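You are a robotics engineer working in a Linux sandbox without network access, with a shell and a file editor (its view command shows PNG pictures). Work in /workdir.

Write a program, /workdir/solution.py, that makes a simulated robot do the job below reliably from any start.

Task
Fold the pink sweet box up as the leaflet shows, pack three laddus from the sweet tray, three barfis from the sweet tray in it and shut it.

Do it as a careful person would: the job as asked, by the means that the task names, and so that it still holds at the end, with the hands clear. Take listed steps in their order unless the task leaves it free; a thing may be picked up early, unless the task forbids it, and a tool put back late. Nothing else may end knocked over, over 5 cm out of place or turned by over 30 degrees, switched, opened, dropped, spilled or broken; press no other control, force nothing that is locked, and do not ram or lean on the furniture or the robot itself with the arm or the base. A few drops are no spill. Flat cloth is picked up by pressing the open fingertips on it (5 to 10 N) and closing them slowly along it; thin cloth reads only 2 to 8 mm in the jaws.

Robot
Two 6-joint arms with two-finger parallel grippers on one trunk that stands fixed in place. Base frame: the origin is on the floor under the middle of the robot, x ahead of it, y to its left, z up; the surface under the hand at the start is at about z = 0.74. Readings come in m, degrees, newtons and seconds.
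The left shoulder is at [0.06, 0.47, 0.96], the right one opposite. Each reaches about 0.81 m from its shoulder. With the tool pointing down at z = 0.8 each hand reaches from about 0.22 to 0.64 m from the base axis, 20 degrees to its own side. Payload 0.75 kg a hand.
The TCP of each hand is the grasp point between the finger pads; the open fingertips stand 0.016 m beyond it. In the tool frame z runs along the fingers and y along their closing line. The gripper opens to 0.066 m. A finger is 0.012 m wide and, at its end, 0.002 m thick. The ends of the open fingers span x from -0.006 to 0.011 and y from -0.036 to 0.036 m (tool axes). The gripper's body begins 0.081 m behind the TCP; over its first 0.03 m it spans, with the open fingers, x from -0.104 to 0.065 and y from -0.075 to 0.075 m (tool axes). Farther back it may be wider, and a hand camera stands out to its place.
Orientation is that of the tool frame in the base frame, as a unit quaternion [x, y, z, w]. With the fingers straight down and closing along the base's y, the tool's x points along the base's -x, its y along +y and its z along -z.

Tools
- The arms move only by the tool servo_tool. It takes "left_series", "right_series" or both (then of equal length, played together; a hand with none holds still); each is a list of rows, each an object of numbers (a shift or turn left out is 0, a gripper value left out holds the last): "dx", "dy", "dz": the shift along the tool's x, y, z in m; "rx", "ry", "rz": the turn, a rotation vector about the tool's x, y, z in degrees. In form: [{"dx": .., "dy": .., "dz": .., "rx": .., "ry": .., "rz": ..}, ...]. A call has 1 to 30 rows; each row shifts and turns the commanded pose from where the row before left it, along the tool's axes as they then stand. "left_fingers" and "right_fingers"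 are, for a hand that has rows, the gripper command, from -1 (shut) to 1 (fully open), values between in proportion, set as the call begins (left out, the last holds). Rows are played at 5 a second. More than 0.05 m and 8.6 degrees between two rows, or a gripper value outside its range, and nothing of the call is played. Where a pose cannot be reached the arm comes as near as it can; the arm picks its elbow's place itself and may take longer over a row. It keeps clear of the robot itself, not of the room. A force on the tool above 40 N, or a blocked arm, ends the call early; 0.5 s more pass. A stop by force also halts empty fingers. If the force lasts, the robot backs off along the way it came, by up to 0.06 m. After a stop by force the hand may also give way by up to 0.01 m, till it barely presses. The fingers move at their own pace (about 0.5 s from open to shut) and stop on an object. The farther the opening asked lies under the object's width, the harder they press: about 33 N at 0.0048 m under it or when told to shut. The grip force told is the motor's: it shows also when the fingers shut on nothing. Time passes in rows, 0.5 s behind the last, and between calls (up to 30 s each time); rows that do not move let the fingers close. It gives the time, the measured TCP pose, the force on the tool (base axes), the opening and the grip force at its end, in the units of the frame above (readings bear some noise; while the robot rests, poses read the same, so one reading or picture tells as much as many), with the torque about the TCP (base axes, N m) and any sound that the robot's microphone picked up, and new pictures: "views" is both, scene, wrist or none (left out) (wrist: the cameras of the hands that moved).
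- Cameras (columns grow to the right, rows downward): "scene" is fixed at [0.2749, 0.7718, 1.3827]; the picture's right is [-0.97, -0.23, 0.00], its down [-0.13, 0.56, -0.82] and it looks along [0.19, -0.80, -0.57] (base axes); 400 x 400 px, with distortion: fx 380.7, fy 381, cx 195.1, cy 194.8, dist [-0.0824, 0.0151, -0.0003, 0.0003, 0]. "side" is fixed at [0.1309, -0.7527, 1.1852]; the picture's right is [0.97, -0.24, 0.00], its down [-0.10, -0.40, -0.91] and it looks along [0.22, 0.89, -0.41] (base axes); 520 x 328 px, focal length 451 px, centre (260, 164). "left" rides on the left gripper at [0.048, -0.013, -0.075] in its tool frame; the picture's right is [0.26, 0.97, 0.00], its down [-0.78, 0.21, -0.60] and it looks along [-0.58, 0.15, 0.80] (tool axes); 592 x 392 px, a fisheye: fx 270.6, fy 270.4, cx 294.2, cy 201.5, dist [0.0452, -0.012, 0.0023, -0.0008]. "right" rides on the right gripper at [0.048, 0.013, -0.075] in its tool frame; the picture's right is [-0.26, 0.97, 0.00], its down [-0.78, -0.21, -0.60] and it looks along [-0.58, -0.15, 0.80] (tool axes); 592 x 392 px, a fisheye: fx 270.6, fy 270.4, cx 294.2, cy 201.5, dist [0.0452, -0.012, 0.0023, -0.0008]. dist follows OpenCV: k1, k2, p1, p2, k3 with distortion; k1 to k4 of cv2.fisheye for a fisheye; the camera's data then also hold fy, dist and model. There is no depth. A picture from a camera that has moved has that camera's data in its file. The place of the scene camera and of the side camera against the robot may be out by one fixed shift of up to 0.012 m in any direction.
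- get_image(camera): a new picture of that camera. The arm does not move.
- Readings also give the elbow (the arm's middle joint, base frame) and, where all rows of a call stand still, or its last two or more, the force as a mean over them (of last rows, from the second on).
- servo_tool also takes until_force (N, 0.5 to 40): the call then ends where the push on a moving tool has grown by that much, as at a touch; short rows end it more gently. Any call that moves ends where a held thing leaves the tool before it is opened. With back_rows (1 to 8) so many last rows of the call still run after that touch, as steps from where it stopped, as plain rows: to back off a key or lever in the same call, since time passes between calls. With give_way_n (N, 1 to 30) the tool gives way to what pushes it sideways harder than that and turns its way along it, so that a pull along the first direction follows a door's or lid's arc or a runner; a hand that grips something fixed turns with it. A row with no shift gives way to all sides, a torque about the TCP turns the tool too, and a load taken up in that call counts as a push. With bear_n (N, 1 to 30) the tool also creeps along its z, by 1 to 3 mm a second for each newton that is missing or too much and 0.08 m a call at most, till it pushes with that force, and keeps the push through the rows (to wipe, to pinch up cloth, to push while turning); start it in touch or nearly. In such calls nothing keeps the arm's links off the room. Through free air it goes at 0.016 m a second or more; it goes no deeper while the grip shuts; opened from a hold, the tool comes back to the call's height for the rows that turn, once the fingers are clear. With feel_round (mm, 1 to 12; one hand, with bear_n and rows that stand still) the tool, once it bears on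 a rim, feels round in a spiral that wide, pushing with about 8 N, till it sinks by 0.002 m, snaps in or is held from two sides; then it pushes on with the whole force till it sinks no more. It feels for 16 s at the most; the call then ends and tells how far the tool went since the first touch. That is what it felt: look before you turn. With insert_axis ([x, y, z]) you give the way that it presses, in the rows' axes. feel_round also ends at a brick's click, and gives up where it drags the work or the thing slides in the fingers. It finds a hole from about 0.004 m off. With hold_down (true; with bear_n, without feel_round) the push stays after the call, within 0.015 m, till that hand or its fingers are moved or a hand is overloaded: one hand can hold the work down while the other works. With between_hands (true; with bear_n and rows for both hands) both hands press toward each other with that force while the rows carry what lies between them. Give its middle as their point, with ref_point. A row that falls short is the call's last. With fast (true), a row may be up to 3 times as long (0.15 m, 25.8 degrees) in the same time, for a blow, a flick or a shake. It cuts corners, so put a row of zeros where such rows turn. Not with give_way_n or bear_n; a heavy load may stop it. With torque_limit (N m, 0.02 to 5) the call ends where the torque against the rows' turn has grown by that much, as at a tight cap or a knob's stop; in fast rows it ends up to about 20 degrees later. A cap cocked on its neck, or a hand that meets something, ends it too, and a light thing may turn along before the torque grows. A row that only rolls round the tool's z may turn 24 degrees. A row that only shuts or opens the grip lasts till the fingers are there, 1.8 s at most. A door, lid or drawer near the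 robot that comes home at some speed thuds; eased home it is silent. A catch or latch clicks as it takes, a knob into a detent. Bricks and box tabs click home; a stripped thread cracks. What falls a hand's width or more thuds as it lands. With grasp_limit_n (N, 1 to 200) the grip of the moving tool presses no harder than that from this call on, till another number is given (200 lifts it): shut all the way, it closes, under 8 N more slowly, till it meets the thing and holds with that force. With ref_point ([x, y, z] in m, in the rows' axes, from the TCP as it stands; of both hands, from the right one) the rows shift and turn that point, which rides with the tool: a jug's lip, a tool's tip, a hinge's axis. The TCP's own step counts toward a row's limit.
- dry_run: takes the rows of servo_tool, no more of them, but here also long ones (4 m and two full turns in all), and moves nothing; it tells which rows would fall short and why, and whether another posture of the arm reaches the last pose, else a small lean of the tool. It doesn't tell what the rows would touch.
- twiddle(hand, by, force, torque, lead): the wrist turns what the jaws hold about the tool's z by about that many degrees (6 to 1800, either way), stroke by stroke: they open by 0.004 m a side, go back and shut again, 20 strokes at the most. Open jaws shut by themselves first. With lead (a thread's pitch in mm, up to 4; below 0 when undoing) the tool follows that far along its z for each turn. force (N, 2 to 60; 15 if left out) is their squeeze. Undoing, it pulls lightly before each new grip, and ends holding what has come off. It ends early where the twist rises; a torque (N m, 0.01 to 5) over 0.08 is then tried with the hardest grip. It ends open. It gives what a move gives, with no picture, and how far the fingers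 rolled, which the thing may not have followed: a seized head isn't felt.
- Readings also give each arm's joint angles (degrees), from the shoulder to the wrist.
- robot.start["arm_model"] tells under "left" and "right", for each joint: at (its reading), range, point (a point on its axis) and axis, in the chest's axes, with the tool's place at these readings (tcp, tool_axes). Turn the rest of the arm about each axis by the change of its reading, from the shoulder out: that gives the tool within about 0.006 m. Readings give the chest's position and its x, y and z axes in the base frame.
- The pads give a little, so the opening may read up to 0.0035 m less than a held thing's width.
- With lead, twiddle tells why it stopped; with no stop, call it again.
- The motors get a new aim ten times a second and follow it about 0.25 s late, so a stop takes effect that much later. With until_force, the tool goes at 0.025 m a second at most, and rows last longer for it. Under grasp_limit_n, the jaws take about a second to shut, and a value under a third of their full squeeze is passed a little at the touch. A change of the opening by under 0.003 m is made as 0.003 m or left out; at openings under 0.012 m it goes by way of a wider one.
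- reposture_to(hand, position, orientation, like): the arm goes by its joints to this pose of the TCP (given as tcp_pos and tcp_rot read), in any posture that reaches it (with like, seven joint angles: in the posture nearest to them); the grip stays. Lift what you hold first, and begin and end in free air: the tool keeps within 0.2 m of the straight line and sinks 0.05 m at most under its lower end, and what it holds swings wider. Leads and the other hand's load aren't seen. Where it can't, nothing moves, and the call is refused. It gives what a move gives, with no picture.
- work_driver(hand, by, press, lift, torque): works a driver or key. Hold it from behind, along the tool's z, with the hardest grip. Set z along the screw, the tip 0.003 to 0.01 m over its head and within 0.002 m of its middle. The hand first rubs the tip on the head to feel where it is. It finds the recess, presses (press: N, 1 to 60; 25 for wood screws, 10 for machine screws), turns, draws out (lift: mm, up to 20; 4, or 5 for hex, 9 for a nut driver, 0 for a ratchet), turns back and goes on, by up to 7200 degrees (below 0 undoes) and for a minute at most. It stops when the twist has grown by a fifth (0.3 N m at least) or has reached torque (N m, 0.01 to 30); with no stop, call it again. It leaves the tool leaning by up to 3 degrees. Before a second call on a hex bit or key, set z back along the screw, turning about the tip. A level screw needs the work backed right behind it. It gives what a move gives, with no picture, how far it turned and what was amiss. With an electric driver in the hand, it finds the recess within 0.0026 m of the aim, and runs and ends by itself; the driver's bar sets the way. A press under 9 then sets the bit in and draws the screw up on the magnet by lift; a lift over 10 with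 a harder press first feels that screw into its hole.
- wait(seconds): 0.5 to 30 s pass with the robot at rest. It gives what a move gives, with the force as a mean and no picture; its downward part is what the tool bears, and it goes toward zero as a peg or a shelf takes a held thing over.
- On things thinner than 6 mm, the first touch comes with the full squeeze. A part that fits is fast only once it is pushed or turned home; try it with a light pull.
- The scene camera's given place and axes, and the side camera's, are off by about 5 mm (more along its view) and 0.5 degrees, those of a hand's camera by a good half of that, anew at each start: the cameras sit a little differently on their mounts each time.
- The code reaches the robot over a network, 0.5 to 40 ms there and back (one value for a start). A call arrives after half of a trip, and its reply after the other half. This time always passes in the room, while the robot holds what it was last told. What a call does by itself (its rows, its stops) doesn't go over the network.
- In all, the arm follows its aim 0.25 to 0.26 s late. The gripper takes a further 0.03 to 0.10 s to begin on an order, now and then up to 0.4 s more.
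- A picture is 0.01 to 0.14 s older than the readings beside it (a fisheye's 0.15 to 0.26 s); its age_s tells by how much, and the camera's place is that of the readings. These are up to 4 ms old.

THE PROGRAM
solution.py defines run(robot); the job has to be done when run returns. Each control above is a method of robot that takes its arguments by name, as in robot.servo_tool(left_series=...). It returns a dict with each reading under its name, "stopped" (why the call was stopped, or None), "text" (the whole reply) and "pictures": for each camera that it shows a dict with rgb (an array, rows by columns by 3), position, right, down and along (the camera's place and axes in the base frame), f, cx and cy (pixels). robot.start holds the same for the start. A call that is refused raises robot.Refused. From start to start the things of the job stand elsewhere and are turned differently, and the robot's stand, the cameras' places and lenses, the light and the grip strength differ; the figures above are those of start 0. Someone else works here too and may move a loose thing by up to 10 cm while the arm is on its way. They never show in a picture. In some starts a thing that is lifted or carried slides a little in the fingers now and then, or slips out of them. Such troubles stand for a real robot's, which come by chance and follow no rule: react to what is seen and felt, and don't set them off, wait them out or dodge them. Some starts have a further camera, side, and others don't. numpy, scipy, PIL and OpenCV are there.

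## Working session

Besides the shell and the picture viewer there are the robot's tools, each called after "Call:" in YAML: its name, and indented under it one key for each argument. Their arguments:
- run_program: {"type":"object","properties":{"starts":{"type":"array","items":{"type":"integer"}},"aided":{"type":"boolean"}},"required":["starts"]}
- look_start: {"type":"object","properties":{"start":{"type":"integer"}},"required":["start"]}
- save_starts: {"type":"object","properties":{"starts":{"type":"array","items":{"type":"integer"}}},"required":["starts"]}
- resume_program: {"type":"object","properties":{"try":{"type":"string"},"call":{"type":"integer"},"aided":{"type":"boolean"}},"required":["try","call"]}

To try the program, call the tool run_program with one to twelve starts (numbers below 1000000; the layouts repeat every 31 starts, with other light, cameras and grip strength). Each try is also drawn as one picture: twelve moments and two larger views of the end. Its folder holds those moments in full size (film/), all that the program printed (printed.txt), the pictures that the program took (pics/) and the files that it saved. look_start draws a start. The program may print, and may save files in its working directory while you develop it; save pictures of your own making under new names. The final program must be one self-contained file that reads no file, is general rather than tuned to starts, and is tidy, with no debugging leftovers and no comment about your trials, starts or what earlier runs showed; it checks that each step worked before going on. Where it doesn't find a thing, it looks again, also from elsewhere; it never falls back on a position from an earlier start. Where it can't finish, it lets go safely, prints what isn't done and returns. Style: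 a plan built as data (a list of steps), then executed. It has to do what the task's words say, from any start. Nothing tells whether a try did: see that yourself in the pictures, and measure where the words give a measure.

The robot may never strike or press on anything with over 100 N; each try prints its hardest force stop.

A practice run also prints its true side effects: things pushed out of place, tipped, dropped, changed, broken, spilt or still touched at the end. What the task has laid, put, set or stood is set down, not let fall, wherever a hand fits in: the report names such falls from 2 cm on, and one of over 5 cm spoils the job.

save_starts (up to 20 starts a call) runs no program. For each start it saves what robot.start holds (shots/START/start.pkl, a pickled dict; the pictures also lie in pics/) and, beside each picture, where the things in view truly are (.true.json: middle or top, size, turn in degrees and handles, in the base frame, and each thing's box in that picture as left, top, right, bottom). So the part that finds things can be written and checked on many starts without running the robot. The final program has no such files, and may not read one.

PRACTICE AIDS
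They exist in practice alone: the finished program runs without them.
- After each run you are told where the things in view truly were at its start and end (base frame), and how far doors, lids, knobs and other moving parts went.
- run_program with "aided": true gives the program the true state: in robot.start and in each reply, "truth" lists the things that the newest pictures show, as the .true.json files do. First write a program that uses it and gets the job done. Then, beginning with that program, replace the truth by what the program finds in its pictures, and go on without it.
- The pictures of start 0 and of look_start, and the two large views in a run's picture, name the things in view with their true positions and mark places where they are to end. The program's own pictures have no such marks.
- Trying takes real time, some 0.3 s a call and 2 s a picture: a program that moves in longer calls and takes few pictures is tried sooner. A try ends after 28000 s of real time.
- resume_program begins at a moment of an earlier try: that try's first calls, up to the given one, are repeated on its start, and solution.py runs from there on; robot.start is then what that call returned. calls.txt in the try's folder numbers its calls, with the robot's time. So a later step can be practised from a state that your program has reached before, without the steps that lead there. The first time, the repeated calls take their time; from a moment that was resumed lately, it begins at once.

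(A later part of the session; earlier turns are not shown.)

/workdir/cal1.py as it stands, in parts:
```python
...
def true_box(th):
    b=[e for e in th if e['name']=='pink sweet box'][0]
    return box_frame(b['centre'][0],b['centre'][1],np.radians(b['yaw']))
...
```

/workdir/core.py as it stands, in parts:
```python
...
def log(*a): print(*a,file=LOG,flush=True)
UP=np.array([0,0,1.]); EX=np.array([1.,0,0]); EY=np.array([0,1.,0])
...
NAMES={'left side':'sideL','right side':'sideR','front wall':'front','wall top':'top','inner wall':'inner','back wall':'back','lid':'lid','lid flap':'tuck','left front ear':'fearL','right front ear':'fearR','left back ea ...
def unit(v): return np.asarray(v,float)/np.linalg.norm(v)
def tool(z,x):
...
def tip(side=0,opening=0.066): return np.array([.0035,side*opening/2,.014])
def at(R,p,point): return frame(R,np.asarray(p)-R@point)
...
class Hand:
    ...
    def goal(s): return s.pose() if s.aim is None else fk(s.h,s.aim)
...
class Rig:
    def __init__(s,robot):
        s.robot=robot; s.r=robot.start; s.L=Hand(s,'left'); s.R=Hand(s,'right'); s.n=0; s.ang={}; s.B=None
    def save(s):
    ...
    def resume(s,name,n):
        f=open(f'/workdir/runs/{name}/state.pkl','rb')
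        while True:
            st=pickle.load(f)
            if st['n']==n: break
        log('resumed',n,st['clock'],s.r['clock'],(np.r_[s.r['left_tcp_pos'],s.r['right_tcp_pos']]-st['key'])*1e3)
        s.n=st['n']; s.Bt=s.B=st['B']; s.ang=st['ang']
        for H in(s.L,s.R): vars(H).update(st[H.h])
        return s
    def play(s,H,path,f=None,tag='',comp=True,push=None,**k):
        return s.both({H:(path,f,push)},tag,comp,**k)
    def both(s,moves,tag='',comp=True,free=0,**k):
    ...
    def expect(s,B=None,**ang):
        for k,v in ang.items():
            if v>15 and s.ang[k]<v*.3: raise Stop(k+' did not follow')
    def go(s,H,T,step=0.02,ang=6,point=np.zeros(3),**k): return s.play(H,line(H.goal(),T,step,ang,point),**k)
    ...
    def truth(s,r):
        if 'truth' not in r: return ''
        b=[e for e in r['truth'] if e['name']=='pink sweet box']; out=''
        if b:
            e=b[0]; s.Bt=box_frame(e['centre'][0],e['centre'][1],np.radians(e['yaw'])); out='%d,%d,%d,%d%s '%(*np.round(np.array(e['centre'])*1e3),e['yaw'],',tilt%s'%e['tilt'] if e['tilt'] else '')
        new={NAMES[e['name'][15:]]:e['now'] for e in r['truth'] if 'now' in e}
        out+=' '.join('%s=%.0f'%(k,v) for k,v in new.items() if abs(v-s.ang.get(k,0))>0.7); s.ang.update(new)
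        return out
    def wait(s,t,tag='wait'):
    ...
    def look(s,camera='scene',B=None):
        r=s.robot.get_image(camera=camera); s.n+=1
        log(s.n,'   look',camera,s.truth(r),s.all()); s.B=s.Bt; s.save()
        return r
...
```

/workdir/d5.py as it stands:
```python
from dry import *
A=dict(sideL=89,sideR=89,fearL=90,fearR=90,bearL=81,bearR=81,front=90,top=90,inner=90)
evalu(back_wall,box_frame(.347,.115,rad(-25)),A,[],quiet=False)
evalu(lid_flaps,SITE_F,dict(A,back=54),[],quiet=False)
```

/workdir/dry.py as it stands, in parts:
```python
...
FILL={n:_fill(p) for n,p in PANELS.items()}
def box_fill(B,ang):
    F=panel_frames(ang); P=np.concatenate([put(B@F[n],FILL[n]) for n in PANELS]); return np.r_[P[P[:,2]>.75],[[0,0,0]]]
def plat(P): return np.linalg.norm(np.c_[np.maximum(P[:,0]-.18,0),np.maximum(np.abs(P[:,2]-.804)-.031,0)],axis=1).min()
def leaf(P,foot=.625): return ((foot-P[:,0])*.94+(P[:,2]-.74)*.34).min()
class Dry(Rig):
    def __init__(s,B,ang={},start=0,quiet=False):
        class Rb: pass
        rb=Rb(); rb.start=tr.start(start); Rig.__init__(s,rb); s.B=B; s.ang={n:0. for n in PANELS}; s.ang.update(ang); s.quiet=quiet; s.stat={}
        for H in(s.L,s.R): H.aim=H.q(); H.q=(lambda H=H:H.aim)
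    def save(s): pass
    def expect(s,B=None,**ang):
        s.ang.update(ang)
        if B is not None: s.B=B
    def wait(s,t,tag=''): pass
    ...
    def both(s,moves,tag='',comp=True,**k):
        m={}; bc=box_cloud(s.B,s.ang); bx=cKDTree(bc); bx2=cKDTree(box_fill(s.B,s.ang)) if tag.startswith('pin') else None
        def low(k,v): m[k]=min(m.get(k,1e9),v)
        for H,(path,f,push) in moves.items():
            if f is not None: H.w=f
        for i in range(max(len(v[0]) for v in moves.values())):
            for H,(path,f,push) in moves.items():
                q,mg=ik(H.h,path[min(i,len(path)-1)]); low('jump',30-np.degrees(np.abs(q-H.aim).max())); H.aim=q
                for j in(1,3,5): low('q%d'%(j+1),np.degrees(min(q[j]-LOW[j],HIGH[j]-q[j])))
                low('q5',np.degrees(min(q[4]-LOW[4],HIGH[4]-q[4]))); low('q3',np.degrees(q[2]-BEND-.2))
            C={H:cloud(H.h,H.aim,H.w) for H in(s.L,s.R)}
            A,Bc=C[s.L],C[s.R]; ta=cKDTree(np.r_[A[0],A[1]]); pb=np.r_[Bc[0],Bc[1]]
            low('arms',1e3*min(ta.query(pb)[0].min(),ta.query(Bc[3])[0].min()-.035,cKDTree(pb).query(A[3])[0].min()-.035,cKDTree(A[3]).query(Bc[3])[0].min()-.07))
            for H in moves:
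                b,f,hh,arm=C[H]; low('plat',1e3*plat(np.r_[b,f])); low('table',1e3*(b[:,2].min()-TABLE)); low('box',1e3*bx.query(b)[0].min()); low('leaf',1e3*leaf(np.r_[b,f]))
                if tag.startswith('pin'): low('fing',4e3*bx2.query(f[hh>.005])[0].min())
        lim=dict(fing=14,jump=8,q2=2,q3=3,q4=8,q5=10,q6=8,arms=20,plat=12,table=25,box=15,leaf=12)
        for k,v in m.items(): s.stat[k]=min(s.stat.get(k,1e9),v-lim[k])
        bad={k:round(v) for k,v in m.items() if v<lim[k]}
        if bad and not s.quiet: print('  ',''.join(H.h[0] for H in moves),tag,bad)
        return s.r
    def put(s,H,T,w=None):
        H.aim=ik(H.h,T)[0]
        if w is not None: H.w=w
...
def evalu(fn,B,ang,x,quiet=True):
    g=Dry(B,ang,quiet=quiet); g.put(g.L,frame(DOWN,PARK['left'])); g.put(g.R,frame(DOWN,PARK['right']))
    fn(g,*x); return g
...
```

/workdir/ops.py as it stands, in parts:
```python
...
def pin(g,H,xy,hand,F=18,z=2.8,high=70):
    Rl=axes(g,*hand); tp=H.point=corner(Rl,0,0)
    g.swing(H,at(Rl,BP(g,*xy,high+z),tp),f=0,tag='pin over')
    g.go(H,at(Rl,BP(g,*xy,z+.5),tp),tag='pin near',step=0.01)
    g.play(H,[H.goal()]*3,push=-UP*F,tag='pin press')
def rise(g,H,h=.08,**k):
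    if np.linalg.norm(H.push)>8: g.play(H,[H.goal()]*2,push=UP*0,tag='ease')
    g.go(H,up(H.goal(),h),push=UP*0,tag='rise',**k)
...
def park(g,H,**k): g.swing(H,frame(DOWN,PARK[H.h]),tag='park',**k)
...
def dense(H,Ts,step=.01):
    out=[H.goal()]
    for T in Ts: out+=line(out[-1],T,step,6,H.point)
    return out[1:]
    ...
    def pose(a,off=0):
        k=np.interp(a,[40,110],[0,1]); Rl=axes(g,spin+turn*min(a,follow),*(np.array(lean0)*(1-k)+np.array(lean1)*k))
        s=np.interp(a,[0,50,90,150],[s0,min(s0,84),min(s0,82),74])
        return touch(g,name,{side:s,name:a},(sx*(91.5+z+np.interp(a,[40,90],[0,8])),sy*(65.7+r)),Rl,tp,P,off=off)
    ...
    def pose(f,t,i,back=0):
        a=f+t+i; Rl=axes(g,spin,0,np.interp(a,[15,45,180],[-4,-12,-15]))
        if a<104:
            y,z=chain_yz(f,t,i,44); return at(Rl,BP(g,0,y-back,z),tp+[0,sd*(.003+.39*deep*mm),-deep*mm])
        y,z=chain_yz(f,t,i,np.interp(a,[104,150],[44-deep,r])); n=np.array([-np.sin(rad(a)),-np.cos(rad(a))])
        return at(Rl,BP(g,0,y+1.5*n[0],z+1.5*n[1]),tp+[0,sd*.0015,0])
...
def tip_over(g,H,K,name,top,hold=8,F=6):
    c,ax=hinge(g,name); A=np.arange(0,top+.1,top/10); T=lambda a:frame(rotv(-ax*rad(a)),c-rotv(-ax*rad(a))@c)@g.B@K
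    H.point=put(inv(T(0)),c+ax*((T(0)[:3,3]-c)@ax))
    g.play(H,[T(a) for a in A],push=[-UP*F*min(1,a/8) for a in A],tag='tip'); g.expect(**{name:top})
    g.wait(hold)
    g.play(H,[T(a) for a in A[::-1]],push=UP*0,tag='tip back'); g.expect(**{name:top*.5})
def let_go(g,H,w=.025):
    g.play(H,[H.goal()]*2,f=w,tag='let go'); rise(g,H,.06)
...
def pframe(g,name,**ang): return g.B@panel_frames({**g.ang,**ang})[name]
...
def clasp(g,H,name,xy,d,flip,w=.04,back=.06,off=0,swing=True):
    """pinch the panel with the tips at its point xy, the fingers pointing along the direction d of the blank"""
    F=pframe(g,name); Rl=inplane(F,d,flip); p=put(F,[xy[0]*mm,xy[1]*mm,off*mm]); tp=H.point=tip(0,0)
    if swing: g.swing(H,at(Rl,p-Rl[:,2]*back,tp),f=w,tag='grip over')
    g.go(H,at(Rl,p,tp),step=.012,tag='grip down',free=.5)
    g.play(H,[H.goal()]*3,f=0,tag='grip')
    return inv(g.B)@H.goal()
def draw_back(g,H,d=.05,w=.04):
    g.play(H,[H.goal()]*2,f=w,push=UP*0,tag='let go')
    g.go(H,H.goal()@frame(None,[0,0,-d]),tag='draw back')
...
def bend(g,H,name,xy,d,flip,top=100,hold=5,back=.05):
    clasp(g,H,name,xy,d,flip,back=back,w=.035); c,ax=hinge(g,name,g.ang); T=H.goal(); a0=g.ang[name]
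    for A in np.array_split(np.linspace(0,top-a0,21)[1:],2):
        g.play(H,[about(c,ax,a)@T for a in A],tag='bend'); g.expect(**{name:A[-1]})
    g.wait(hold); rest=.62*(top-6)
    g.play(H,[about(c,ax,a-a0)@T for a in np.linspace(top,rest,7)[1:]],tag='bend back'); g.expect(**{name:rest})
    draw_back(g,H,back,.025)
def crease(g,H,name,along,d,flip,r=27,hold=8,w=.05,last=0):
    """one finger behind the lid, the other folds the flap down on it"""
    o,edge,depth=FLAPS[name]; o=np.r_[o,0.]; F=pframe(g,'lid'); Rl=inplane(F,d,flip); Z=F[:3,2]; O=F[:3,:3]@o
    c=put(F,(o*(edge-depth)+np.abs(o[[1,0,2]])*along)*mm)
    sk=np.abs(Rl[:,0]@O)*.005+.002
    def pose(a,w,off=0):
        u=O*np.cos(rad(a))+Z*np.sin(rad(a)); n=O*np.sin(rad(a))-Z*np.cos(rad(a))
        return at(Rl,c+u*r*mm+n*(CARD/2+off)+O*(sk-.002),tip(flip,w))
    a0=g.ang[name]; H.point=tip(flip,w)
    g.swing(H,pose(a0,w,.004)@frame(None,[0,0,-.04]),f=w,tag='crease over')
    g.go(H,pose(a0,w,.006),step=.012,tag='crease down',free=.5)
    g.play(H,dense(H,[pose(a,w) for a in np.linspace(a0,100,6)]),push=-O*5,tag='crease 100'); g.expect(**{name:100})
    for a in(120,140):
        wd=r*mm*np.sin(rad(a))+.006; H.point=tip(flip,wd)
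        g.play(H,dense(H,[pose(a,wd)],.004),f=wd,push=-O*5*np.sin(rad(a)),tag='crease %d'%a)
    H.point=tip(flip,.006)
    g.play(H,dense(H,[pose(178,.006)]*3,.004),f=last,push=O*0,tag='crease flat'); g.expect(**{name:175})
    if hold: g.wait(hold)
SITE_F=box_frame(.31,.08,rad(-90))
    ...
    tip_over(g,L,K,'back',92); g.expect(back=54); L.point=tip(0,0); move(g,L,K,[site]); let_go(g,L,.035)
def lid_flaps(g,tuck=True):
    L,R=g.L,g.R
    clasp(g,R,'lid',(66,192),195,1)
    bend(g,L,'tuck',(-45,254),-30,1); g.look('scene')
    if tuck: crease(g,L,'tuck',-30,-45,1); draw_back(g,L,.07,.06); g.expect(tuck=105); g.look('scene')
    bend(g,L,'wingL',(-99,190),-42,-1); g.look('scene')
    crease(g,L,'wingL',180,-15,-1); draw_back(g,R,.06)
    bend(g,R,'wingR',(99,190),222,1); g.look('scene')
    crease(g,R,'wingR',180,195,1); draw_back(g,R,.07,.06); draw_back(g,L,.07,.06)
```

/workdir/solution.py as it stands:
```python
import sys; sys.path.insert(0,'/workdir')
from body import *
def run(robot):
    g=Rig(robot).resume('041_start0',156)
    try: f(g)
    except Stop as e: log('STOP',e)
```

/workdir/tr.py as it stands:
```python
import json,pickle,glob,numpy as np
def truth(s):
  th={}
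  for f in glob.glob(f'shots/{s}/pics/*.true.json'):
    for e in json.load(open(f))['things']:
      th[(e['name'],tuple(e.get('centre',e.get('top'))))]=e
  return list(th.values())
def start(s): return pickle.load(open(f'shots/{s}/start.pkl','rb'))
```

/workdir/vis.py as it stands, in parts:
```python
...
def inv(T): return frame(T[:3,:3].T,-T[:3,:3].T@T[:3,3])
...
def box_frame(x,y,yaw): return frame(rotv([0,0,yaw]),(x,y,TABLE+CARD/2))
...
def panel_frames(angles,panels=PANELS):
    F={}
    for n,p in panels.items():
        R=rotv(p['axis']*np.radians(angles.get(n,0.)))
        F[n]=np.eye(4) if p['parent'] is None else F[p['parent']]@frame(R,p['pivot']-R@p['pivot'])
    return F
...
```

View /workdir/v/m.png

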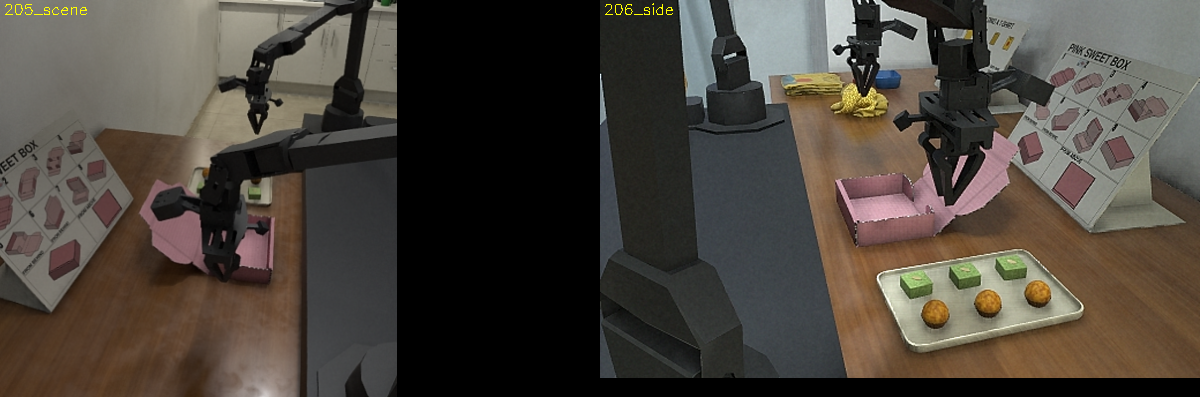

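```bash
cd /workdir
cat > body.py <<'E'
from ops import *
def f(g):
    L,R=g.L,g.R
    for x in (0,):
        pin(g,L,(x,-65.6),(180,0,0),F=8,z=46.5); g.play(L,[L.goal()]*3,push=-UP*16,tag='p16'); g.play(L,[L.goal()]*3,push=-UP*26,tag='p26'); rise(g,L)
    g.look('left'); g.look('scene'); g.look('side')
    K=clasp(g,L,'front',(0,-90),90,1,off=3.4,w=.04)
    tip_over(g,L,K,'back',96); log(g.r['text'][:1500]); L.point=tip(0,0); let_go(g,L,.035)
    r=g.look('left'); log([e for e in r['truth'] if 'wing' in e['name'] or 'lid' in e['name'] or 'back wall' in e['name']])
E
```

```text
(no output)
```

Call:
resume_program:
  try: "041_start0"
  call: 156
  aided: true

```text
start 0: the program ran to its end; ended at 348 s after 19 calls; force stops 0; side effects: none; picture: runs/043_start0/film.png
truly, at the start (base frame, m): pink sweet box middle [0.381, 0.105, 0.741], turned -58.0 degrees; laddu middle [0.314, -0.228, 0.76], turned -97.0 degrees; pink sweet box inside top [0.383, 0.106, 0.743], turned -58.0 degrees; laddu middle [0.464, -0.22, 0.76], turned -177.0 degrees; laddu middle [0.389, -0.224, 0.76], turned -137.0 degrees; barfi middle [0.46, -0.144, 0.754], turned 89.0 degrees; barfi middle [0.385, -0.148, 0.754], turned 94.0 degrees; barfi middle [0.31, -0.152, 0.754], turned 99.0 degrees; sweet tray middle [0.387, -0.186, 0.747], turned 93.0 degrees; pink sweet box front wall middle [0.304, 0.056, 0.741], turned to -0.0 degrees (shut 90.0, open 0.0); pink sweet box wall top middle [0.282, 0.043, 0.741], turned to -0.0 degrees (shut 90.0, open 0.0); pink sweet box inner wall middle [0.26, 0.029, 0.741], turned to 0.0 degrees (shut 90.0, open 0.0); pink sweet box left front ear middle [0.241, 0.152, 0.741], turned to -0.0 degrees (shut 90.0,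 open 0.0); pink sweet box left side middle [0.321, 0.202, 0.741], turned to 0.0 degrees (shut 90.0, open 0.0); pink sweet box right front ear middle [0.362, -0.041, 0.741], turned to -0.0 degrees (shut 90.0, open 0.0); pink sweet box right side middle [0.442, 0.008, 0.741], turned to 0.0 degrees (shut 90.0, open 0.0)
truly, at the end (base frame, m): pink sweet box middle [0.345, 0.119, 0.741], turned -24.0 degrees; laddu middle [0.314, -0.228, 0.76], turned -97.0 degrees; pink sweet box inside top [0.346, 0.12, 0.743], turned -24.0 degrees; laddu middle [0.464, -0.22, 0.76], turned -177.0 degrees; laddu middle [0.389, -0.224, 0.76], turned -137.0 degrees; barfi middle [0.46, -0.144, 0.754], turned 89.0 degrees; barfi middle [0.385, -0.148, 0.754], turned 94.0 degrees; barfi middle [0.31, -0.152, 0.754], turned 99.0 degrees; pink sweet box wall top middle [0.319, 0.058, 0.787], turned to 84.9 degrees (shut 90.0, open 0.0); pink sweet box inner wall middle [0.32, 0.062, 0.765], turned to 94.2 degrees (shut 90.0, open 0.0); pink sweet box front wall middle [0.317, 0.055, 0.764], turned to 89.4 degrees (shut 90.0, open 0.0); pink sweet box left front ear middle [0.261, 0.084, 0.764], turned to 89.6 degrees (shut 90.0, open 0.0); pink sweet box right side middle [0.429, 0.082, 0.764], turned to 89.0 degrees (shut 90.0, open 0.0); pink sweet box left side middle [0.261, 0.156, 0.764], turned to 89.1 degrees (shut 90.0, open 0.0); pink sweet box right back ear middle [0.434, 0.154, 0.764], turned to 84.9 degrees (shut 90.0, open 0.0); pink sweet box left back ear middle [0.312, 0.208, 0.764], turned to 84.9 degrees (shut 90.0, open 0.0)
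truly, parts that move: pink sweet box front wall turns from 90 (shut) to 0 (open) degrees: -0 at the start, -0 to 90.5 on the way, 89.4 at the end; pink sweet box wall top turns from 90 (shut) to 0 (open) degrees: -0 at the start, -0 to 90.3 on the way, 84.9 at the end; pink sweet box inner wall turns from 90 (shut) to 0 (open) degrees: 0 at the start, 0 to 103.3 on the way, 94.2 at the end; pink sweet box left front ear turns from 90 (shut) to 0 (open) degrees: -0 at the start, -0 to 90 on the way, 89.6 at the end; pink sweet box left side turns from 90 (shut) to 0 (open) degrees: 0 at the start, 0 to 89.2 on the way, 89.1 at the end; pink sweet box right front ear turns from 90 (shut) to 0 (open) degrees: -0 at the start, -0 to -0 on the way, -0 at the end; pink sweet box right side turns from 90 (shut) to 0 (open) degrees: 0 at the start, 0 to 89.2 on the way, 89 at the end; pink sweet box left lid wing turns from 90 (shut) to 0 (open) degrees: 0.1 at the start, 0.1 to 0.1 on the way, 0.1 at the end
```

```bash
cd /workdir; cut -c1-1200 $(./last)/log.txt
```

```text
resumed 156 314.3 314.4 [ 0.1 -0.1  0.2 -0.7  0.1 -0.4]
157 l pin over e0.5,1.6,2.4|0.5 F-4,3,-0 o0.0 25.6 347,115,741,-25  
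158 l pin near e1.2,-0.2,2.5|0.5 F1,-1,4 o0.0 26.2 347,115,742,-25 top=76 inner=102 
159 l pin press e1.3,-0.1,1.9|0.4 F-1,1,11 o0.0 25.6 347,115,741,-25 top=81 inner=98 {'heard': 'click, click'}
160 l p16 e1.3,-0.0,1.6|0.4 F1,1,16 o0.0 25.7 347,115,741,-25 top=83 inner=96 
161 l p26 e1.6,0.3,0.6|0.4 F0,0,21 o0.0 26.1 347,115,741,-25 top=90 inner=89 
162 l ease e0.7,0.1,1.1|0.3 F1,-1,-2 o0.0 25.7 347,116,742,-25  
163 l rise e-0.1,0.8,-1.1|0.3 F-0,-1,-2 o0.0 26.0 347,116,742,-25  
164    look left 347,116,742,-25  | front=89 top=90 inner=89 sideL=89 fearL=90 bearL=81 sideR=89 fearR=90 bearR=81
165    look scene 347,116,742,-25  | front=89 top=90 inner=89 sideL=89 fearL=90 bearL=81 sideR=89 fearR=90 bearR=81
166    look side 347,116,742,-25  | front=89 top=90 inner=89 sideL=89 fearL=90 bearL=81 sideR=89 fearR=90 bearR=81
167 l grip over e1.8,-0.5,1.7|0.3 F1,-1,0 o40.0 0.1 347,116,742,-25  
168 l grip down e0.8,0.3,1.4|0.3 F1,-1,2 o40.0 0.1 347,116,742,-25  
169 l grip e0.5,0.3,0.6|0.1 F0,1,6 o8.5 33.0 348,119,742,-25 inner=90 
170 l tip e0.8,-0.2,-0.2|0.5 F-5,3,8 o8.9 32.4 382,188,811,-24,tilt91 top=87 inner=94 front=90 back=91 bearR=90 
171 wait 8 382,188,811,-24,tilt91 
172 l tip back e-0.8,-0.8,1.6|0.5 F-4,3,4 o8.5 33.2 345,119,742,-24 top=86 inner=95 front=90 bearR=85 bearL=85 
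clock: 346.1
left_tcp_pos: [0.3236, 0.0552, 0.7816]
left_tcp_rot: [0.173, 0.984, -0.022, -0.021]
left_wrist_force: [-3.5, 3.3, 4.4]
left_wrist_torque: [-0.01, 0.21, 0.05]
left_opening: 0.0085
left_grip_force: 33.2
left_joint angles: [56.2, 40.9, 0.0, 82.8, 4.2, 56.1, 33.9]
left_elbow: [0.1949, 0.269, 1.148]
right_tcp_pos: [0.3257, -0.2194, 0.9332]
right_tcp_rot: [-0.014, 1.0, 0.016, -0.008]
right_wrist_force: [-0.6, -1.1, 0.6]
right_wrist_torque: [0.07, -0.02, 0.01]
right_opening: 0.0252
right_grip_force: 0.0
right_joint angles: [42.2, 5.6, 0.0, 108.0, 2.2, 66.0, 39.7]
right_elbow: [0.1261, -0.4099, 1.2531]
left joints allow a turn about the tool's z of: [210.0, -140.0]
chest position: [0.0001, 0.0001, 0.9601]
chest axes: [[1.0, 0.0, 0.0], [0.0, 1.0, 0.0], [0.0, 0.0, 1.0]]
173 l let go e-0.5,-0.8,0.7|0.4 F-1,0,1 o35.5 0.1 345,119,741,-24 inner=94 
174 l rise e-1.0,0.4,-2.4|0.4 F-0,0,-2 o35.5 0.1 345,119,741,-24  
175    look left 345,119,741,-24  | front=89 top=85 inner=94 back=91 sideL=89 fearL=90 bearL=85 sideR=89 fearR=90 bearR=85
[]
```

```bash
cd /workdir
python3 - <<'E'
import tr,numpy as np
from cal1 import *
seen={}
for s in range(31):
    th=tr.truth(s); B=true_box(th)
    for e in th:
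        if 'now' in e: seen.setdefault(e['name'][15:],[]).append(put(inv(B),e['centre'])*1e3)
for k,v in seen.items(): print(k,len(v),np.round(np.median(v,0),1))
E
cat > body.py <<'E'
from ops import *
def f(g):
    L,R=g.L,g.R
    g.ang['back']=41
    lid_flaps(g); park(g,L); park(g,R); g.look('scene'); g.look('side')
E
sed -i "s/g.ang\['back'\]=41/g.ang['back']=41; g.ang['lid']=0/" body.py
sed -i 's/back=54),\[\]/back=41),[]/; s/^evalu(back_wall.*//; s/SITE_F,dict/box_frame(.315,.088,rad(-88)),dict/' d5.py; python3 d5.py; sed -i "s/resume('041_start0',156)/resume('042_start0',168)/" solution.py
```

```text
front wall 31 [  0.1 -91.8  -0.4]
wall top 27 [  -0.  -117.6   -0.4]
inner wall 25 [ 1.00e-01 -1.43e+02 -4.00e-01]
left front ear 15 [-114.2  -94.    -0.4]
left side 18 [-114.3    0.4   -0.4]
right front ear 26 [113.9 -94.1  -0.4]
right side 26 [ 1.141e+02  1.000e-01 -4.000e-01]
right back ear 19 [113.6  91.2  -0.4]
back wall 24 [ 0.  91.7 -0.4]
left back ear 7 [-113.9   91.6   -0.4]
lid 4 [ -0.2 178.   -0.4]
right lid wing 4 [103.5 181.4  -0.4]
   r grip down {'table': 25}
   r grip {'table': 25}
   l crease over {'q2': -7, 'q3': -11, 'leaf': 9}
   l crease down {'q2': -8, 'q3': -11, 'leaf': 9}
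   l crease 100 {'q2': -9, 'q3': -11, 'leaf': 11}
   l draw back {'leaf': 11}
   l grip over {'leaf': -32}
   l crease over {'table': 20}
   l crease down {'table': 12}
   l crease 100 {'table': 15}
   l crease 120 {'table': 20}
   l crease 140 {'table': 22}
   l crease flat {'table': 16}
   r let go {'table': 25}
   r grip over {'q2': -11, 'q3': -11}
   r grip down {'q2': -13, 'q3': -11}
   r grip {'q2': -13, 'q3': -11}
   r bend {'q2': -2}
   r bend {'q2': -2, 'q3': -11}
   r bend back {'q2': -1, 'q3': -11}
   r crease over {'table': 20}
   r crease down {'table': 12}
   r crease 100 {'table': 15}
   r crease 120 {'table': 20}
   r crease 140 {'table': 22}
   r crease flat {'table': 16}
   r let go {'table': 16}
   r draw back {'table': 19}
   l let go {'table': 16}
   l draw back {'table': 19}
```

```bash
cd /workdir; python3 - <<'E'
s=open('ops.py').read()
s=s[:s.index('def lid_flaps')]
s+='''def lid_to(g,H,K,states,F=0,tag='lid'):
    """the hand, which holds the lid, takes it through these (back, lid) angles"""
    g.play(H,dense(H,[pframe(g,'lid',back=b,lid=l)@K for b,l in states]),push=-UP*F,tag=tag); g.ang.update(back=states[-1][0],lid=states[-1][1])
def raise_lid(g,d=-20,flip=-1):
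    L=g.L; clasp(g,L,'lid',(-68,196),d,flip,w=.05); K=inv(pframe(g,'lid'))@L.goal(); b,l=g.ang['back'],g.ang['lid']
    lid_to(g,L,K,np.linspace((b,l),(78,64),14),F=3); g.look('scene'); g.wait(8)
    lid_to(g,L,K,np.linspace((78,64),(50,32),8)); 
def lid_flaps(g,tuck=True,t=(210,225,215,190,-35,-10)):
    L,R=g.L,g.R
    bend(g,R,'tuck',(45,254),t[0],-1); g.look('scene')
    if tuck: crease(g,R,'tuck',35,t[1],-1); draw_back(g,R,.06,.05); g.expect(tuck=105); g.look('scene')
    bend(g,R,'wingR',(99,190),t[2],1); g.look('scene')
    crease(g,R,'wingR',180,t[3],1); draw_back(g,L,.06)
    bend(g,L,'wingL',(-99,190),t[4],-1); g.look('scene')
    crease(g,L,'wingL',180,t[5],-1); draw_back(g,R,.07,.06); draw_back(g,L,.07,.06)
'''
open('ops.py','w').write(s)
E
cat > d4.py <<'E'
from dry import *
import sys
A=dict(sideL=89,sideR=89,fearL=90,fearR=90,bearL=81,bearR=81,front=90,top=90,inner=90,back=44,lid=-3)
def t(name,fn,A):
    g=evalu(fn,box_frame(.315,.088,rad(-88)),A,[]); print(name,{k:round(v) for k,v in g.stat.items() if v<8},end=' | ')
for flip in(1,-1):
    for d in(-15,-30): t('raise %d %d'%(flip,d),lambda g:raise_lid(g,d,flip),A)
print(); A.update(back=50,lid=32)
for flip in(1,-1):
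    for d in(200,220,240): t('tuck bend %d %d'%(flip,d),lambda g:bend(g,g.R,'tuck',(45,254),d,flip),A)
    print()
    for d in(220,235,250): t('tuck crease %d %d'%(flip,d),lambda g:crease(g,g.R,'tuck',35,d,flip),dict(A,tuck=58))
    print()
    for d in(-30,-45,-60): t('wingL bend %d %d'%(flip,d),lambda g:bend(g,g.L,'wingL',(-101,195),d,flip),dict(A,tuck=105))
    print()
    for d in(-10,-30): t('wingL crease %d %d'%(flip,d),lambda g:crease(g,g.L,'wingL',185,d,flip),dict(A,tuck=105,wingL=58))
    print()
    for d in(-30,-45,-60): t('wingR bend %d %d'%(flip,d),lambda g:bend(g,g.R,'wingR',(101,195),180-d,flip),dict(A,tuck=105))
    print()
    for d in(-10,-30): t('wingR crease %d %d'%(flip,d),lambda g:crease(g,g.R,'wingR',185,180-d,flip),dict(A,tuck=105,wingR=58))
    print()
E
OMP_NUM_THREADS=1 python3 d4.py
```

```text
raise 1 -15 {'table': -22} | raise 1 -30 {'table': 3} | raise -1 -15 {'jump': -332, 'q6': -11, 'table': 4} | raise -1 -30 {'jump': -330, 'q6': -11, 'plat': 2} | 
tuck bend 1 200 {'jump': -329, 'q6': -10, 'box': -2} | tuck bend 1 220 {'jump': -335, 'q4': -12, 'q6': -12, 'q5': -4} | tuck bend 1 240 {'jump': -1, 'q5': 3, 'q3': 7} | 
tuck crease 1 220 {'box': 0} | tuck crease 1 235 {'q3': 7} | tuck crease 1 250 {'q2': 0, 'q3': -14} | 
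wingL bend 1 -30 {'jump': -320, 'q4': -5, 'q5': 5} | wingL bend 1 -45 {'jump': -267, 'q6': 4, 'q5': -11} | wingL bend 1 -60 {'jump': -326, 'q6': -10} | 
wingL crease 1 -10 {'table': -31} | wingL crease 1 -30 {} | 
wingR bend 1 -30 {'jump': -305, 'q4': -1, 'q6': -9, 'q5': -6} | wingR bend 1 -45 {'jump': 2, 'q5': 2} | wingR bend 1 -60 {} | 
wingR crease 1 -10 {} | wingR crease 1 -30 {} | 
tuck bend -1 200 {'box': 5} | tuck bend -1 220 {'jump': -334, 'q4': -12, 'q5': -3} | tuck bend -1 240 {'jump': -318, 'q6': -3, 'q5': 2} | 
tuck crease -1 220 {} | tuck crease -1 235 {} | tuck crease -1 250 {'q2': 0, 'q3': -14} | 
wingL bend -1 -30 {'jump': -325, 'q4': -4, 'q6': -12, 'q5': 4} | wingL bend -1 -45 {'jump': -36, 'q5': -10} | wingL bend -1 -60 {'jump': 7} | 
wingL crease -1 -10 {} | wingL crease -1 -30 {} | 
wingR bend -1 -30 {'jump': -304, 'q4': -2, 'q5': -5} | wingR bend -1 -45 {'jump': -316, 'q6': -9, 'q5': 1} | wingR bend -1 -60 {'jump': -329, 'q6': -10} | 
wingR crease -1 -10 {'table': -31} | wingR crease -1 -30 {} | 
```

```bash
cd /workdir; python3 - <<'E'
s=open('dry.py').read()
s=s.replace("def box_fill(B,ang):\n    F=panel_frames(ang); P=np.concatenate([put(B@F[n],FILL[n]) for n in PANELS])","def box_fill(B,ang,but=()):\n    F=panel_frames(ang); P=np.concatenate([put(B@F[n],FILL[n]) for n in PANELS if n not in but])")
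s=s.replace("if tag.startswith('pin') else None","if tag.startswith('pin') else cKDTree(box_fill(s.B,s.ang,s.but)) if s.but else None")
s=s.replace("if tag.startswith('pin'): low(","if bx2: low(").replace("class Dry(Rig):","class Dry(Rig):\n    but=()")
open('dry.py','w').write(s)
s=open('ops.py').read()
s=s[:s.index('def lid_flaps')].replace('def raise_lid(g,d=-20,flip=-1)','def raise_lid(g,d=-33,flip=1)')
s+='''def lid_flaps(g,tuck=True):
    L,R=g.L,g.R
    g.but=['tuck']; bend(g,R,'tuck',(48,258),202,-1,top=95)
    g.but=['wingR']; bend(g,R,'wingR',(104,192),240,1,top=95); g.look('scene')
    g.but=['wingR','lid']; crease(g,R,'wingR',180,195,1); g.but=(); draw_back(g,L,.06)
    g.but=['wingL']; bend(g,L,'wingL',(-104,192),-62,-1,top=95); g.look('scene')
    g.but=['wingL','lid']; crease(g,L,'wingL',180,-15,-1); g.but=(); draw_back(g,R,.07,.06); g.expect(wingR=105)
    if tuck: g.but=['tuck','lid']; crease(g,R,'tuck',25,235,-1); g.but=(); draw_back(g,R,.06,.06); g.expect(tuck=105)
    draw_back(g,L,.07,.06)
'''
open('ops.py','w').write(s)
E
cat > body.py <<'E'
from ops import *
def f(g):
    L,R=g.L,g.R
    g.ang.update(back=43,lid=-3)
    raise_lid(g); lid_flaps(g); park(g,L); park(g,R); g.look('scene'); g.look('side')
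E
cat > d5.py <<'E'
from dry import *
from body import f
A=dict(sideL=89,sideR=89,fearL=90,fearR=90,bearL=81,bearR=81,front=90,top=90,inner=90)
evalu(f,box_frame(.315,.088,rad(-88)),dict(A,back=41),[],quiet=False)
E
python3 d5.py
```

```text
   r bend {'fing': 5}
   r bend back {'fing': 4}
   l bend {'fing': 5}
   l bend back {'fing': 7}
   r crease over {'fing': 11}
```

```bash
cd /workdir; python3 - <<'E'
s=open('core.py').read()
s=s.replace("""            if v>15 and s.ang[k]<v*.3""","""            if k in LIDS: s.ang[k]=v
            elif v>15 and s.ang[k]<v*.3""")
s=s.replace("s.ang.update(new)\n","s.ang.update({k:v for k,v in new.items() if k not in LIDS})\n")
s=s.replace("def unit(v)","LIDS=('back','lid','tuck','wingL','wingR')\ndef unit(v)")
open('core.py','w').write(s)
s=open('ops.py').read()
s=s.replace("(104,192),240","(104,192),236").replace("(-104,192),-62","(-104,192),-60")
open('ops.py','w').write(s)
E
python3 d5.py
cat > go <<'E'
#!/bin/bash
# go run call : point solution.py at a resume point
sed -i "s/resume('[0-9a-z_]*',[0-9]*)/resume('$1',$2)/" /workdir/solution.py
E
chmod +x go
```

```text
   r bend {'fing': 5}
   r bend back {'fing': 8}
   l bend {'fing': 5}
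   l bend back {'fing': 4}
   r crease over {'fing': 11}
```

Call:
resume_program:
  try: "042_start0"
  call: 168
  aided: true

```text
start 0: the program ran to its end; ended at 519 s after 69 calls; force stops 0; side effects: none; picture: runs/044_start0/film.png
truly, at the start (base frame, m): pink sweet box middle [0.381, 0.105, 0.741], turned -58.0 degrees; laddu middle [0.314, -0.228, 0.76], turned -97.0 degrees; pink sweet box inside top [0.383, 0.106, 0.743], turned -58.0 degrees; laddu middle [0.464, -0.22, 0.76], turned -177.0 degrees; laddu middle [0.389, -0.224, 0.76], turned -137.0 degrees; barfi middle [0.46, -0.144, 0.754], turned 89.0 degrees; barfi middle [0.385, -0.148, 0.754], turned 94.0 degrees; barfi middle [0.31, -0.152, 0.754], turned 99.0 degrees; sweet tray middle [0.387, -0.186, 0.747], turned 93.0 degrees; pink sweet box front wall middle [0.304, 0.056, 0.741], turned to -0.0 degrees (shut 90.0, open 0.0); pink sweet box wall top middle [0.282, 0.043, 0.741], turned to -0.0 degrees (shut 90.0, open 0.0); pink sweet box inner wall middle [0.26, 0.029, 0.741], turned to 0.0 degrees (shut 90.0, open 0.0); pink sweet box left front ear middle [0.241, 0.152, 0.741], turned to -0.0 degrees (shut 90.0, open 0.0); pink sweet box left side middle [0.321, 0.202, 0.741], turned to 0.0 degrees (shut 90.0, open 0.0); pink sweet box right front ear middle [0.362, -0.041, 0.741], turned to -0.0 degrees (shut 90.0, open 0.0); pink sweet box right side middle [0.442, 0.008, 0.741], turned to 0.0 degrees (shut 90.0, open 0.0)
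truly, at the end (base frame, m): pink sweet box middle [0.292, 0.113, 0.741], turned -90.0 degrees; laddu middle [0.314, -0.228, 0.76], turned -97.0 degrees; pink sweet box inside top [0.294, 0.113, 0.743], turned -90.0 degrees; laddu middle [0.464, -0.22, 0.76], turned -177.0 degrees; laddu middle [0.389, -0.224, 0.76], turned -137.0 degrees; barfi middle [0.46, -0.144, 0.754], turned 89.0 degrees; barfi middle [0.385, -0.148, 0.754], turned 94.0 degrees; barfi middle [0.31, -0.152, 0.754], turned 99.0 degrees; pink sweet box left lid wing middle [0.406, 0.214, 0.835], turned to 22.8 degrees (shut 90.0, open 0.0); sweet tray middle [0.387, -0.186, 0.747], turned 93.0 degrees; pink sweet box left side middle [0.293, 0.205, 0.764], turned to 88.6 degrees (shut 90.0, open 0.0); pink sweet box left back ear middle [0.361, 0.179, 0.765], turned to 83.4 degrees (shut 90.0, open 0.0); pink sweet box lid flap middle [0.42, 0.112, 0.911], turned to 22.5 degrees (shut 90.0, open 0.0); pink sweet box left front ear middle [0.227, 0.177, 0.765], turned to 89.6 degrees (shut 90.0, open 0.0); pink sweet box lid middle [0.411, 0.112, 0.831], turned to 42.7 degrees (shut 90.0, open 0.0); pink sweet box right lid wing middle [0.395, 0.029, 0.837], turned to 103.5 degrees (shut 90.0, open 0.0)
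truly, parts that move: pink sweet box front wall turns from 90 (shut) to 0 (open) degrees: -0 at the start, -0 to 90.5 on the way, 89.5 at the end; pink sweet box wall top turns from 90 (shut) to 0 (open) degrees: -0 at the start, -0 to 78.7 on the way, 77.7 at the end; pink sweet box inner wall turns from 90 (shut) to 0 (open) degrees: 0 at the start, 0 to 104.5 on the way, 101.2 at the end; pink sweet box left front ear turns from 90 (shut) to 0 (open) degrees: -0 at the start, -0 to 90 on the way, 89.6 at the end; pink sweet box left side turns from 90 (shut) to 0 (open) degrees: 0 at the start, 0 to 88.7 on the way, 88.6 at the end; pink sweet box right front ear turns from 90 (shut) to 0 (open) degrees: -0 at the start, -0 to -0 on the way, -0 at the end; pink sweet box right side turns from 90 (shut) to 0 (open) degrees: 0 at the start, 0 to 88.7 on the way, 88.6 at the end; pink sweet box left lid wing turns from 90 (shut) to 0 (open) degrees: 0.1 at the start, -0.1 to 90.4 on the way, 22.8 at the end
```

```bash
cd /workdir; ./lg 130
```

```text
resumed 168 348.7 348.8 [ 0.1 -0.1  0.1  0.   0.1  0. ]
169 l grip over e0.2,-2.5,2.4|0.9 F-5,0,1 o50.3 0.1 315,88,-88 lid=-0 back=39 
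171 l grip e0.1,-1.1,0.5|0.3 F-1,-0,1 o1.9 29.5 313,86,743,-87,tilt1 lid=-1 back=41 
172 l lid e-2.2,0.0,-0.7|1.1 F0,-2,5 o1.9 30.0 311,91,-88 lid=76 bearL=88 back=67 
173    look scene 311,91,-88 lid=76 back=67 | front=90 top=78 inner=101 back=78 lid=64 sideL=89 fearL=90 bearL=88 sideR=89 fearR=9
174 wait 8 311,91,-88 lid=76 back=67
175 l lid e-2.0,0.7,-1.4|0.5 F-3,0,0 o1.9 29.7 305,90,-87 lid=40 bearL=84 back=41 
176 r grip over e-2.1,-0.2,0.3|0.9 F-2,-1,1 o35.2 0.1 305,91,-87 lid=40 back=41 
178 r grip e2.3,-0.6,0.9|0.3 F-2,-3,2 o1.9 33.1 304,92,-88 lid=41 back=40 
179 r bend e-0.9,1.8,-0.2|1.3 F2,1,-2 o1.9 33.2 308,93,-87 tuck=45 lid=42 back=40 
180 r bend e-4.3,2.4,-4.4|1.2 F-2,-3,0 o1.9 33.2 309,93,-87 tuck=92 lid=42 back=40 
181 wait 5 310,93,743,-87,tilt1 tuck=93 lid=42 back=40
182 r bend back e-1.3,0.8,-1.0|0.5 F-0,-1,-0 o1.9 32.8 308,92,-87 tuck=55 lid=41 back=40 
183 r let go e-1.5,0.8,-1.1|0.6 F0,-0,-3 o24.8 0.1 307,92,-87 tuck=53 lid=41 back=40 
184 r draw back e0.9,1.3,-0.3|0.7 F3,2,-2 o24.8 0.2 307,92,-87 lid=41 tuck=53 back=40 
185 r grip over e-0.2,0.4,0.0|0.3 F-4,-0,-1 o34.8 0.1 307,91,-87 lid=41 tuck=53 back=40 
187 r grip e3.2,-0.8,0.3|0.5 F-3,-3,0 o1.9 32.9 306,92,-88 wingR=1 lid=41 tuck=53 back=40 
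188 r bend e0.9,0.5,0.3|0.5 F-2,-0,-1 o1.9 32.5 305,93,-88 wingR=46 lid=42 tuck=53 back=39 
189 r bend e-1.1,1.0,0.5|0.5 F-3,-4,-0 o1.9 33.1 305,93,-88 wingR=94 lid=42 tuck=46 back=39 
190 wait 5 305,93,-88 lid=42 tuck=46 back=39
191 r bend back e2.2,1.3,-0.0|0.8 F3,3,-0 o1.9 33.1 305,92,-87 wingR=57 lid=43 tuck=46 back=38 
192 r let go e1.9,1.0,-1.1|0.7 F2,3,-0 o24.8 0.1 305,92,-87 wingR=54 lid=43 tuck=46 back=38 
193 r draw back e2.7,0.8,-1.0|0.3 F2,3,-0 o24.8 0.0 305,92,-87 wingR=54 lid=43 tuck=46 back=38 
194    look scene 305,92,-87 wingR=54 lid=43 tuck=46 back=38 | front=90 top=78 inner=101 back=50 lid=32 tuck=55 sideL=89 fearL=90 
195 r crease over e-0.3,0.5,-0.0|1.0 F1,-0,1 o50.0 0.2 305,92,-87 wingR=54 lid=43 tuck=46 back=38 
197 r crease 100 e0.7,-0.3,0.7|0.5 F-0,-5,1 o49.6 0.0 303,97,-90 wingR=101 lid=42 tuck=46 back=39 
198 r crease 120 e4.7,-3.1,0.1|0.7 F3,-2,-1 o29.6 0.0 307,98,-88 wingR=110 lid=43 tuck=46 back=38 
199 r crease 140 e6.2,-5.1,-0.1|0.7 F-1,-7,1 o23.7 0.1 307,100,-89 wingR=122 lid=43 tuck=46 back=38 
200 r crease flat e9.3,-8.0,-0.5|1.0 F-1,-8,-0 o3.3 33.6 308,105,-89 wingR=172 lid=43 tuck=46 back=38 
201 wait 8 308,104,743,-89,tilt1 wingR=172 lid=44 tuck=46 back=38
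202 l let go e-1.3,0.5,-2.8|0.7 F-1,1,-0 o40.0 0.0 297,115,-89 wingR=172 lid=43 tuck=46 back=38 
203 l draw back e-1.7,-0.0,-2.1|0.6 F3,-0,-2 o40.0 0.0 297,115,-89 wingR=172 lid=43 tuck=46 back=38 
204 l grip over e-1.1,1.8,-3.2|0.3 F0,0,-2 o35.2 0.1 299,117,-90 wingR=172 lid=43 tuck=46 back=38 
206 l grip e0.4,2.0,-2.1|0.4 F1,2,0 o2.2 33.1 295,113,743,-88,tilt1 wingR=172 wingL=2 lid=44 tuck=46 back=38 
207 l bend e2.9,5.6,-1.5|0.8 F3,3,-2 o4.8 33.1 294,107,744,-85,tilt1 wingR=172 wingL=47 lid=45 tuck=46 back=38 
208 l bend e5.5,9.2,-1.0|1.1 F-1,7,-0 o1.9 33.1 290,96,750,-83,tilt5 wingR=172 wingL=90 lid=45 tuck=33 back=37 
209 wait 5 291,97,750,-83,tilt5 wingR=172 wingL=90 lid=45 tuck=33 back=37
210 l bend back e5.1,5.6,0.2|1.2 F4,1,-0 o1.9 32.8 291,103,749,-85,tilt4 wingR=172 wingL=54 lid=46 tuck=42 back=36 
211 l let go e3.1,3.0,0.1|0.9 F1,1,-0 o25.2 0.9 297,112,747,-89,tilt4 wingR=172 wingL=57 lid=47 tuck=42 back=36 
212 l draw back e0.9,-0.2,-0.3|0.6 F2,-1,-1 o24.8 0.1 299,117,747,-90,tilt3 wingR=172 wingL=51 lid=48 tuck=42 back=36 
213    look scene 299,117,747,-90,tilt3 wingR=172 wingL=51 lid=48 tuck=42 back=36 | front=90 top=78 inner=101 back=50 lid=32 tuck=
214 l crease over e-1.4,-2.5,0.4|0.7 F-2,-0,0 o50.0 0.1 300,118,746,-91,tilt3 wingR=172 wingL=51 lid=48 tuck=42 back=36 
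216 l crease 100 e-5.5,-9.0,3.1|1.3 F-2,1,-0 o50.0 0.2 300,119,745,-91,tilt2 wingL=51 wingR=172 lid=48 tuck=42 back=36 
217 l crease 120 e-0.5,-3.7,0.7|0.3 F3,0,-2 o30.0 1.0 296,116,745,-89,tilt2 wingL=51 wingR=172 lid=48 tuck=42 back=36 
218 l crease 140 e-0.2,-2.8,1.2|0.3 F-0,1,1 o23.3 1.3 295,115,745,-89,tilt2 wingR=172 wingL=42 lid=47 tuck=42 back=36 
219 l crease flat e3.9,3.5,0.6|0.8 F-1,3,2 o1.9 33.0 296,114,744,-89,tilt2 wingR=172 wingL=9 lid=47 tuck=42 back=36 
220 wait 8 297,115,744,-89,tilt2 wingR=172 wingL=9 lid=47 tuck=42 back=36
221 r let go e-0.7,0.1,-2.8|0.4 F-1,-1,1 o60.3 0.4 296,113,744,-89,tilt1 wingR=117 wingL=9 lid=47 tuck=42 back=36 
222 r draw back e-0.3,0.9,-1.6|0.6 F3,2,-3 o60.3 0.2 296,113,744,-89,tilt1 wingL=9 lid=47 wingR=104 tuck=42 back=36 
223 r crease over e-2.6,0.9,1.7|0.6 F-5,-4,-2 o50.3 0.0 296,112,743,-89,tilt1 wingL=9 tuck=42 lid=46 back=36 wingR=104 
225 r crease 100 e-4.6,-1.1,-16.3|1.5 F0,1,-1 o50.3 0.1 296,112,743,-89,tilt1 wingL=9 tuck=42 lid=46 wingR=104 back=36 
226 r crease 120 e1.2,-2.6,-12.8|1.4 F5,5,-0 o29.2 0.4 295,112,743,-90,tilt1 wingL=9 tuck=42 lid=47 wingR=104 back=36 
227 r crease 140 e0.6,-2.5,-8.4|1.0 F0,-0,1 o23.7 0.3 294,112,-90,tilt1 wingL=10 tuck=42 lid=47 wingR=104 back=36 
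228 r crease flat e3.1,-3.0,-2.1|0.7 F-3,-5,-2 o1.9 32.8 291,114,744,-91,tilt2 wingL=10 tuck=8 lid=48 wingR=104 back=35 
229 wait 8 292,113,743,-91,tilt1 wingL=10 tuck=8 lid=47 wingR=104 back=35
230 r let go e0.4,0.9,-2.5|0.3 F1,0,-0 o59.9 0.0 292,113,743,-90,tilt1 wingL=10 tuck=22 lid=47 wingR=104 back=35 
231 r draw back e-1.3,1.3,-6.5|0.7 F4,5,-1 o59.9 0.1 292,113,743,-90,tilt1 wingL=10 tuck=22 lid=47 wingR=104 back=35 
232 l let go e1.9,-0.7,-1.5|0.5 F-1,0,0 o60.3 0.0 292,113,-90 wingL=23 tuck=22 lid=43 wingR=104 back=36 
233 l draw back e-0.4,-2.0,-0.6|0.4 F2,-1,-2 o60.3 0.1 292,113,-90 wingL=23 tuck=22 wingR=104 lid=43 back=36 
236    look scene 292,113,-90 wingL=23 tuck=22 lid=43 wingR=104 | front=90 top=78 inner=101 back=50 lid=32 tuck=105 sideL=89 fearL
237    look side 292,113,-90 wingL=23 tuck=22 lid=43 wingR=104 | front=90 top=78 inner=101 back=50 lid=32 tuck=105 sideL=89 fearL=
```

```bash
cd /workdir
python3 - <<'E'
s=open('ops.py').read()
s=s[:s.index('def lid_flaps')]
s=s.replace("    lid_to(g,L,K,np.linspace((78,64),(50,32),8)); \n","    lid_to(g,L,K,np.linspace((78,64),(50,34),8)); g.ang.update(back=42,lid=42); return K\n")
s=s.replace("K=inv(pframe(g,'lid'))@L.goal()","K=inv(pframe(g,'lid'))@L.pose()")
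s=s.replace("""    H.point=tip(flip,.006)
    g.play(H,dense(H,[pose(178,.006)]*3,.004),f=last,push=O*0,tag='crease flat'); g.expect(**{name:175})
""","""    T=at(Rl,c-O*.019+Z*CARD/2,tip(0,0)); H.point=tip(0,0)
    g.play(H,dense(H,[T]*4,.004),f=last,push=O*0,tag='crease flat'); g.expect(**{name:175})
""")
s+='''def follow(g,H,K):
    g.B=H.pose()@inv(K)@inv(panel_frames(g.ang)['lid']); log('   lid at',(put(inv(g.Bt@panel_frames(g.true)['lid'])@pframe(g,'lid'),[0,.19,0])-[0,.19,0])*1e3)
def relax(g):
    g.both({H:([H.pose()]*2,None,UP*0) for H in(g.L,g.R)},'relax')
def lid_flaps(g,K,tuck=True):
    L,R=g.L,g.R; follow(g,L,K)
    g.but=['tuck']; bend(g,R,'tuck',(48,258),202,-1,top=95); follow(g,L,K)
    g.but=['wingR']; bend(g,R,'wingR',(104,192),236,1,top=95); follow(g,L,K)
    g.but=['wingR','lid']; crease(g,R,'wingR',180,195,1); g.but=(); relax(g); follow(g,L,K); K=inv(pframe(g,'lid'))@R.pose(); draw_back(g,L,.06); follow(g,R,K)
    g.but=['wingL']; bend(g,L,'wingL',(-104,192),-60,-1,top=95); follow(g,R,K)
    g.but=['wingL','lid']; crease(g,L,'wingL',180,-15,-1); g.but=(); relax(g); follow(g,R,K); K=inv(pframe(g,'lid'))@L.pose(); draw_back(g,R,.07,.06); g.expect(wingR=105); follow(g,L,K)
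    if tuck: g.but=['tuck','lid']; crease(g,R,'tuck',25,235,-1); g.but=(); relax(g); draw_back(g,R,.06,.06); g.expect(tuck=105)
    draw_back(g,L,.07,.06)
'''
open('ops.py','w').write(s)
s=open('core.py').read()
s=s.replace("if abs(v-s.ang.get(k,0))>0.7);","if abs(v-s.true.get(k,0))>1.5); s.true.update({k:v for k,v in new.items() if abs(v-s.true.get(k,0))>1.5});").replace("s.ang={}; s.B=None","s.ang={}; s.true={}; s.B=None").replace("s.ang=st['ang']","s.ang=st['ang']; s.true=dict(s.ang)")
open('core.py','w').write(s)
E
sed -i 's/raise_lid(g); lid_flaps(g)/K=raise_lid(g); lid_flaps(g,K)/; s/back=43,lid=-3/back=41,lid=0/' body.py
```

```text
(no output)
```

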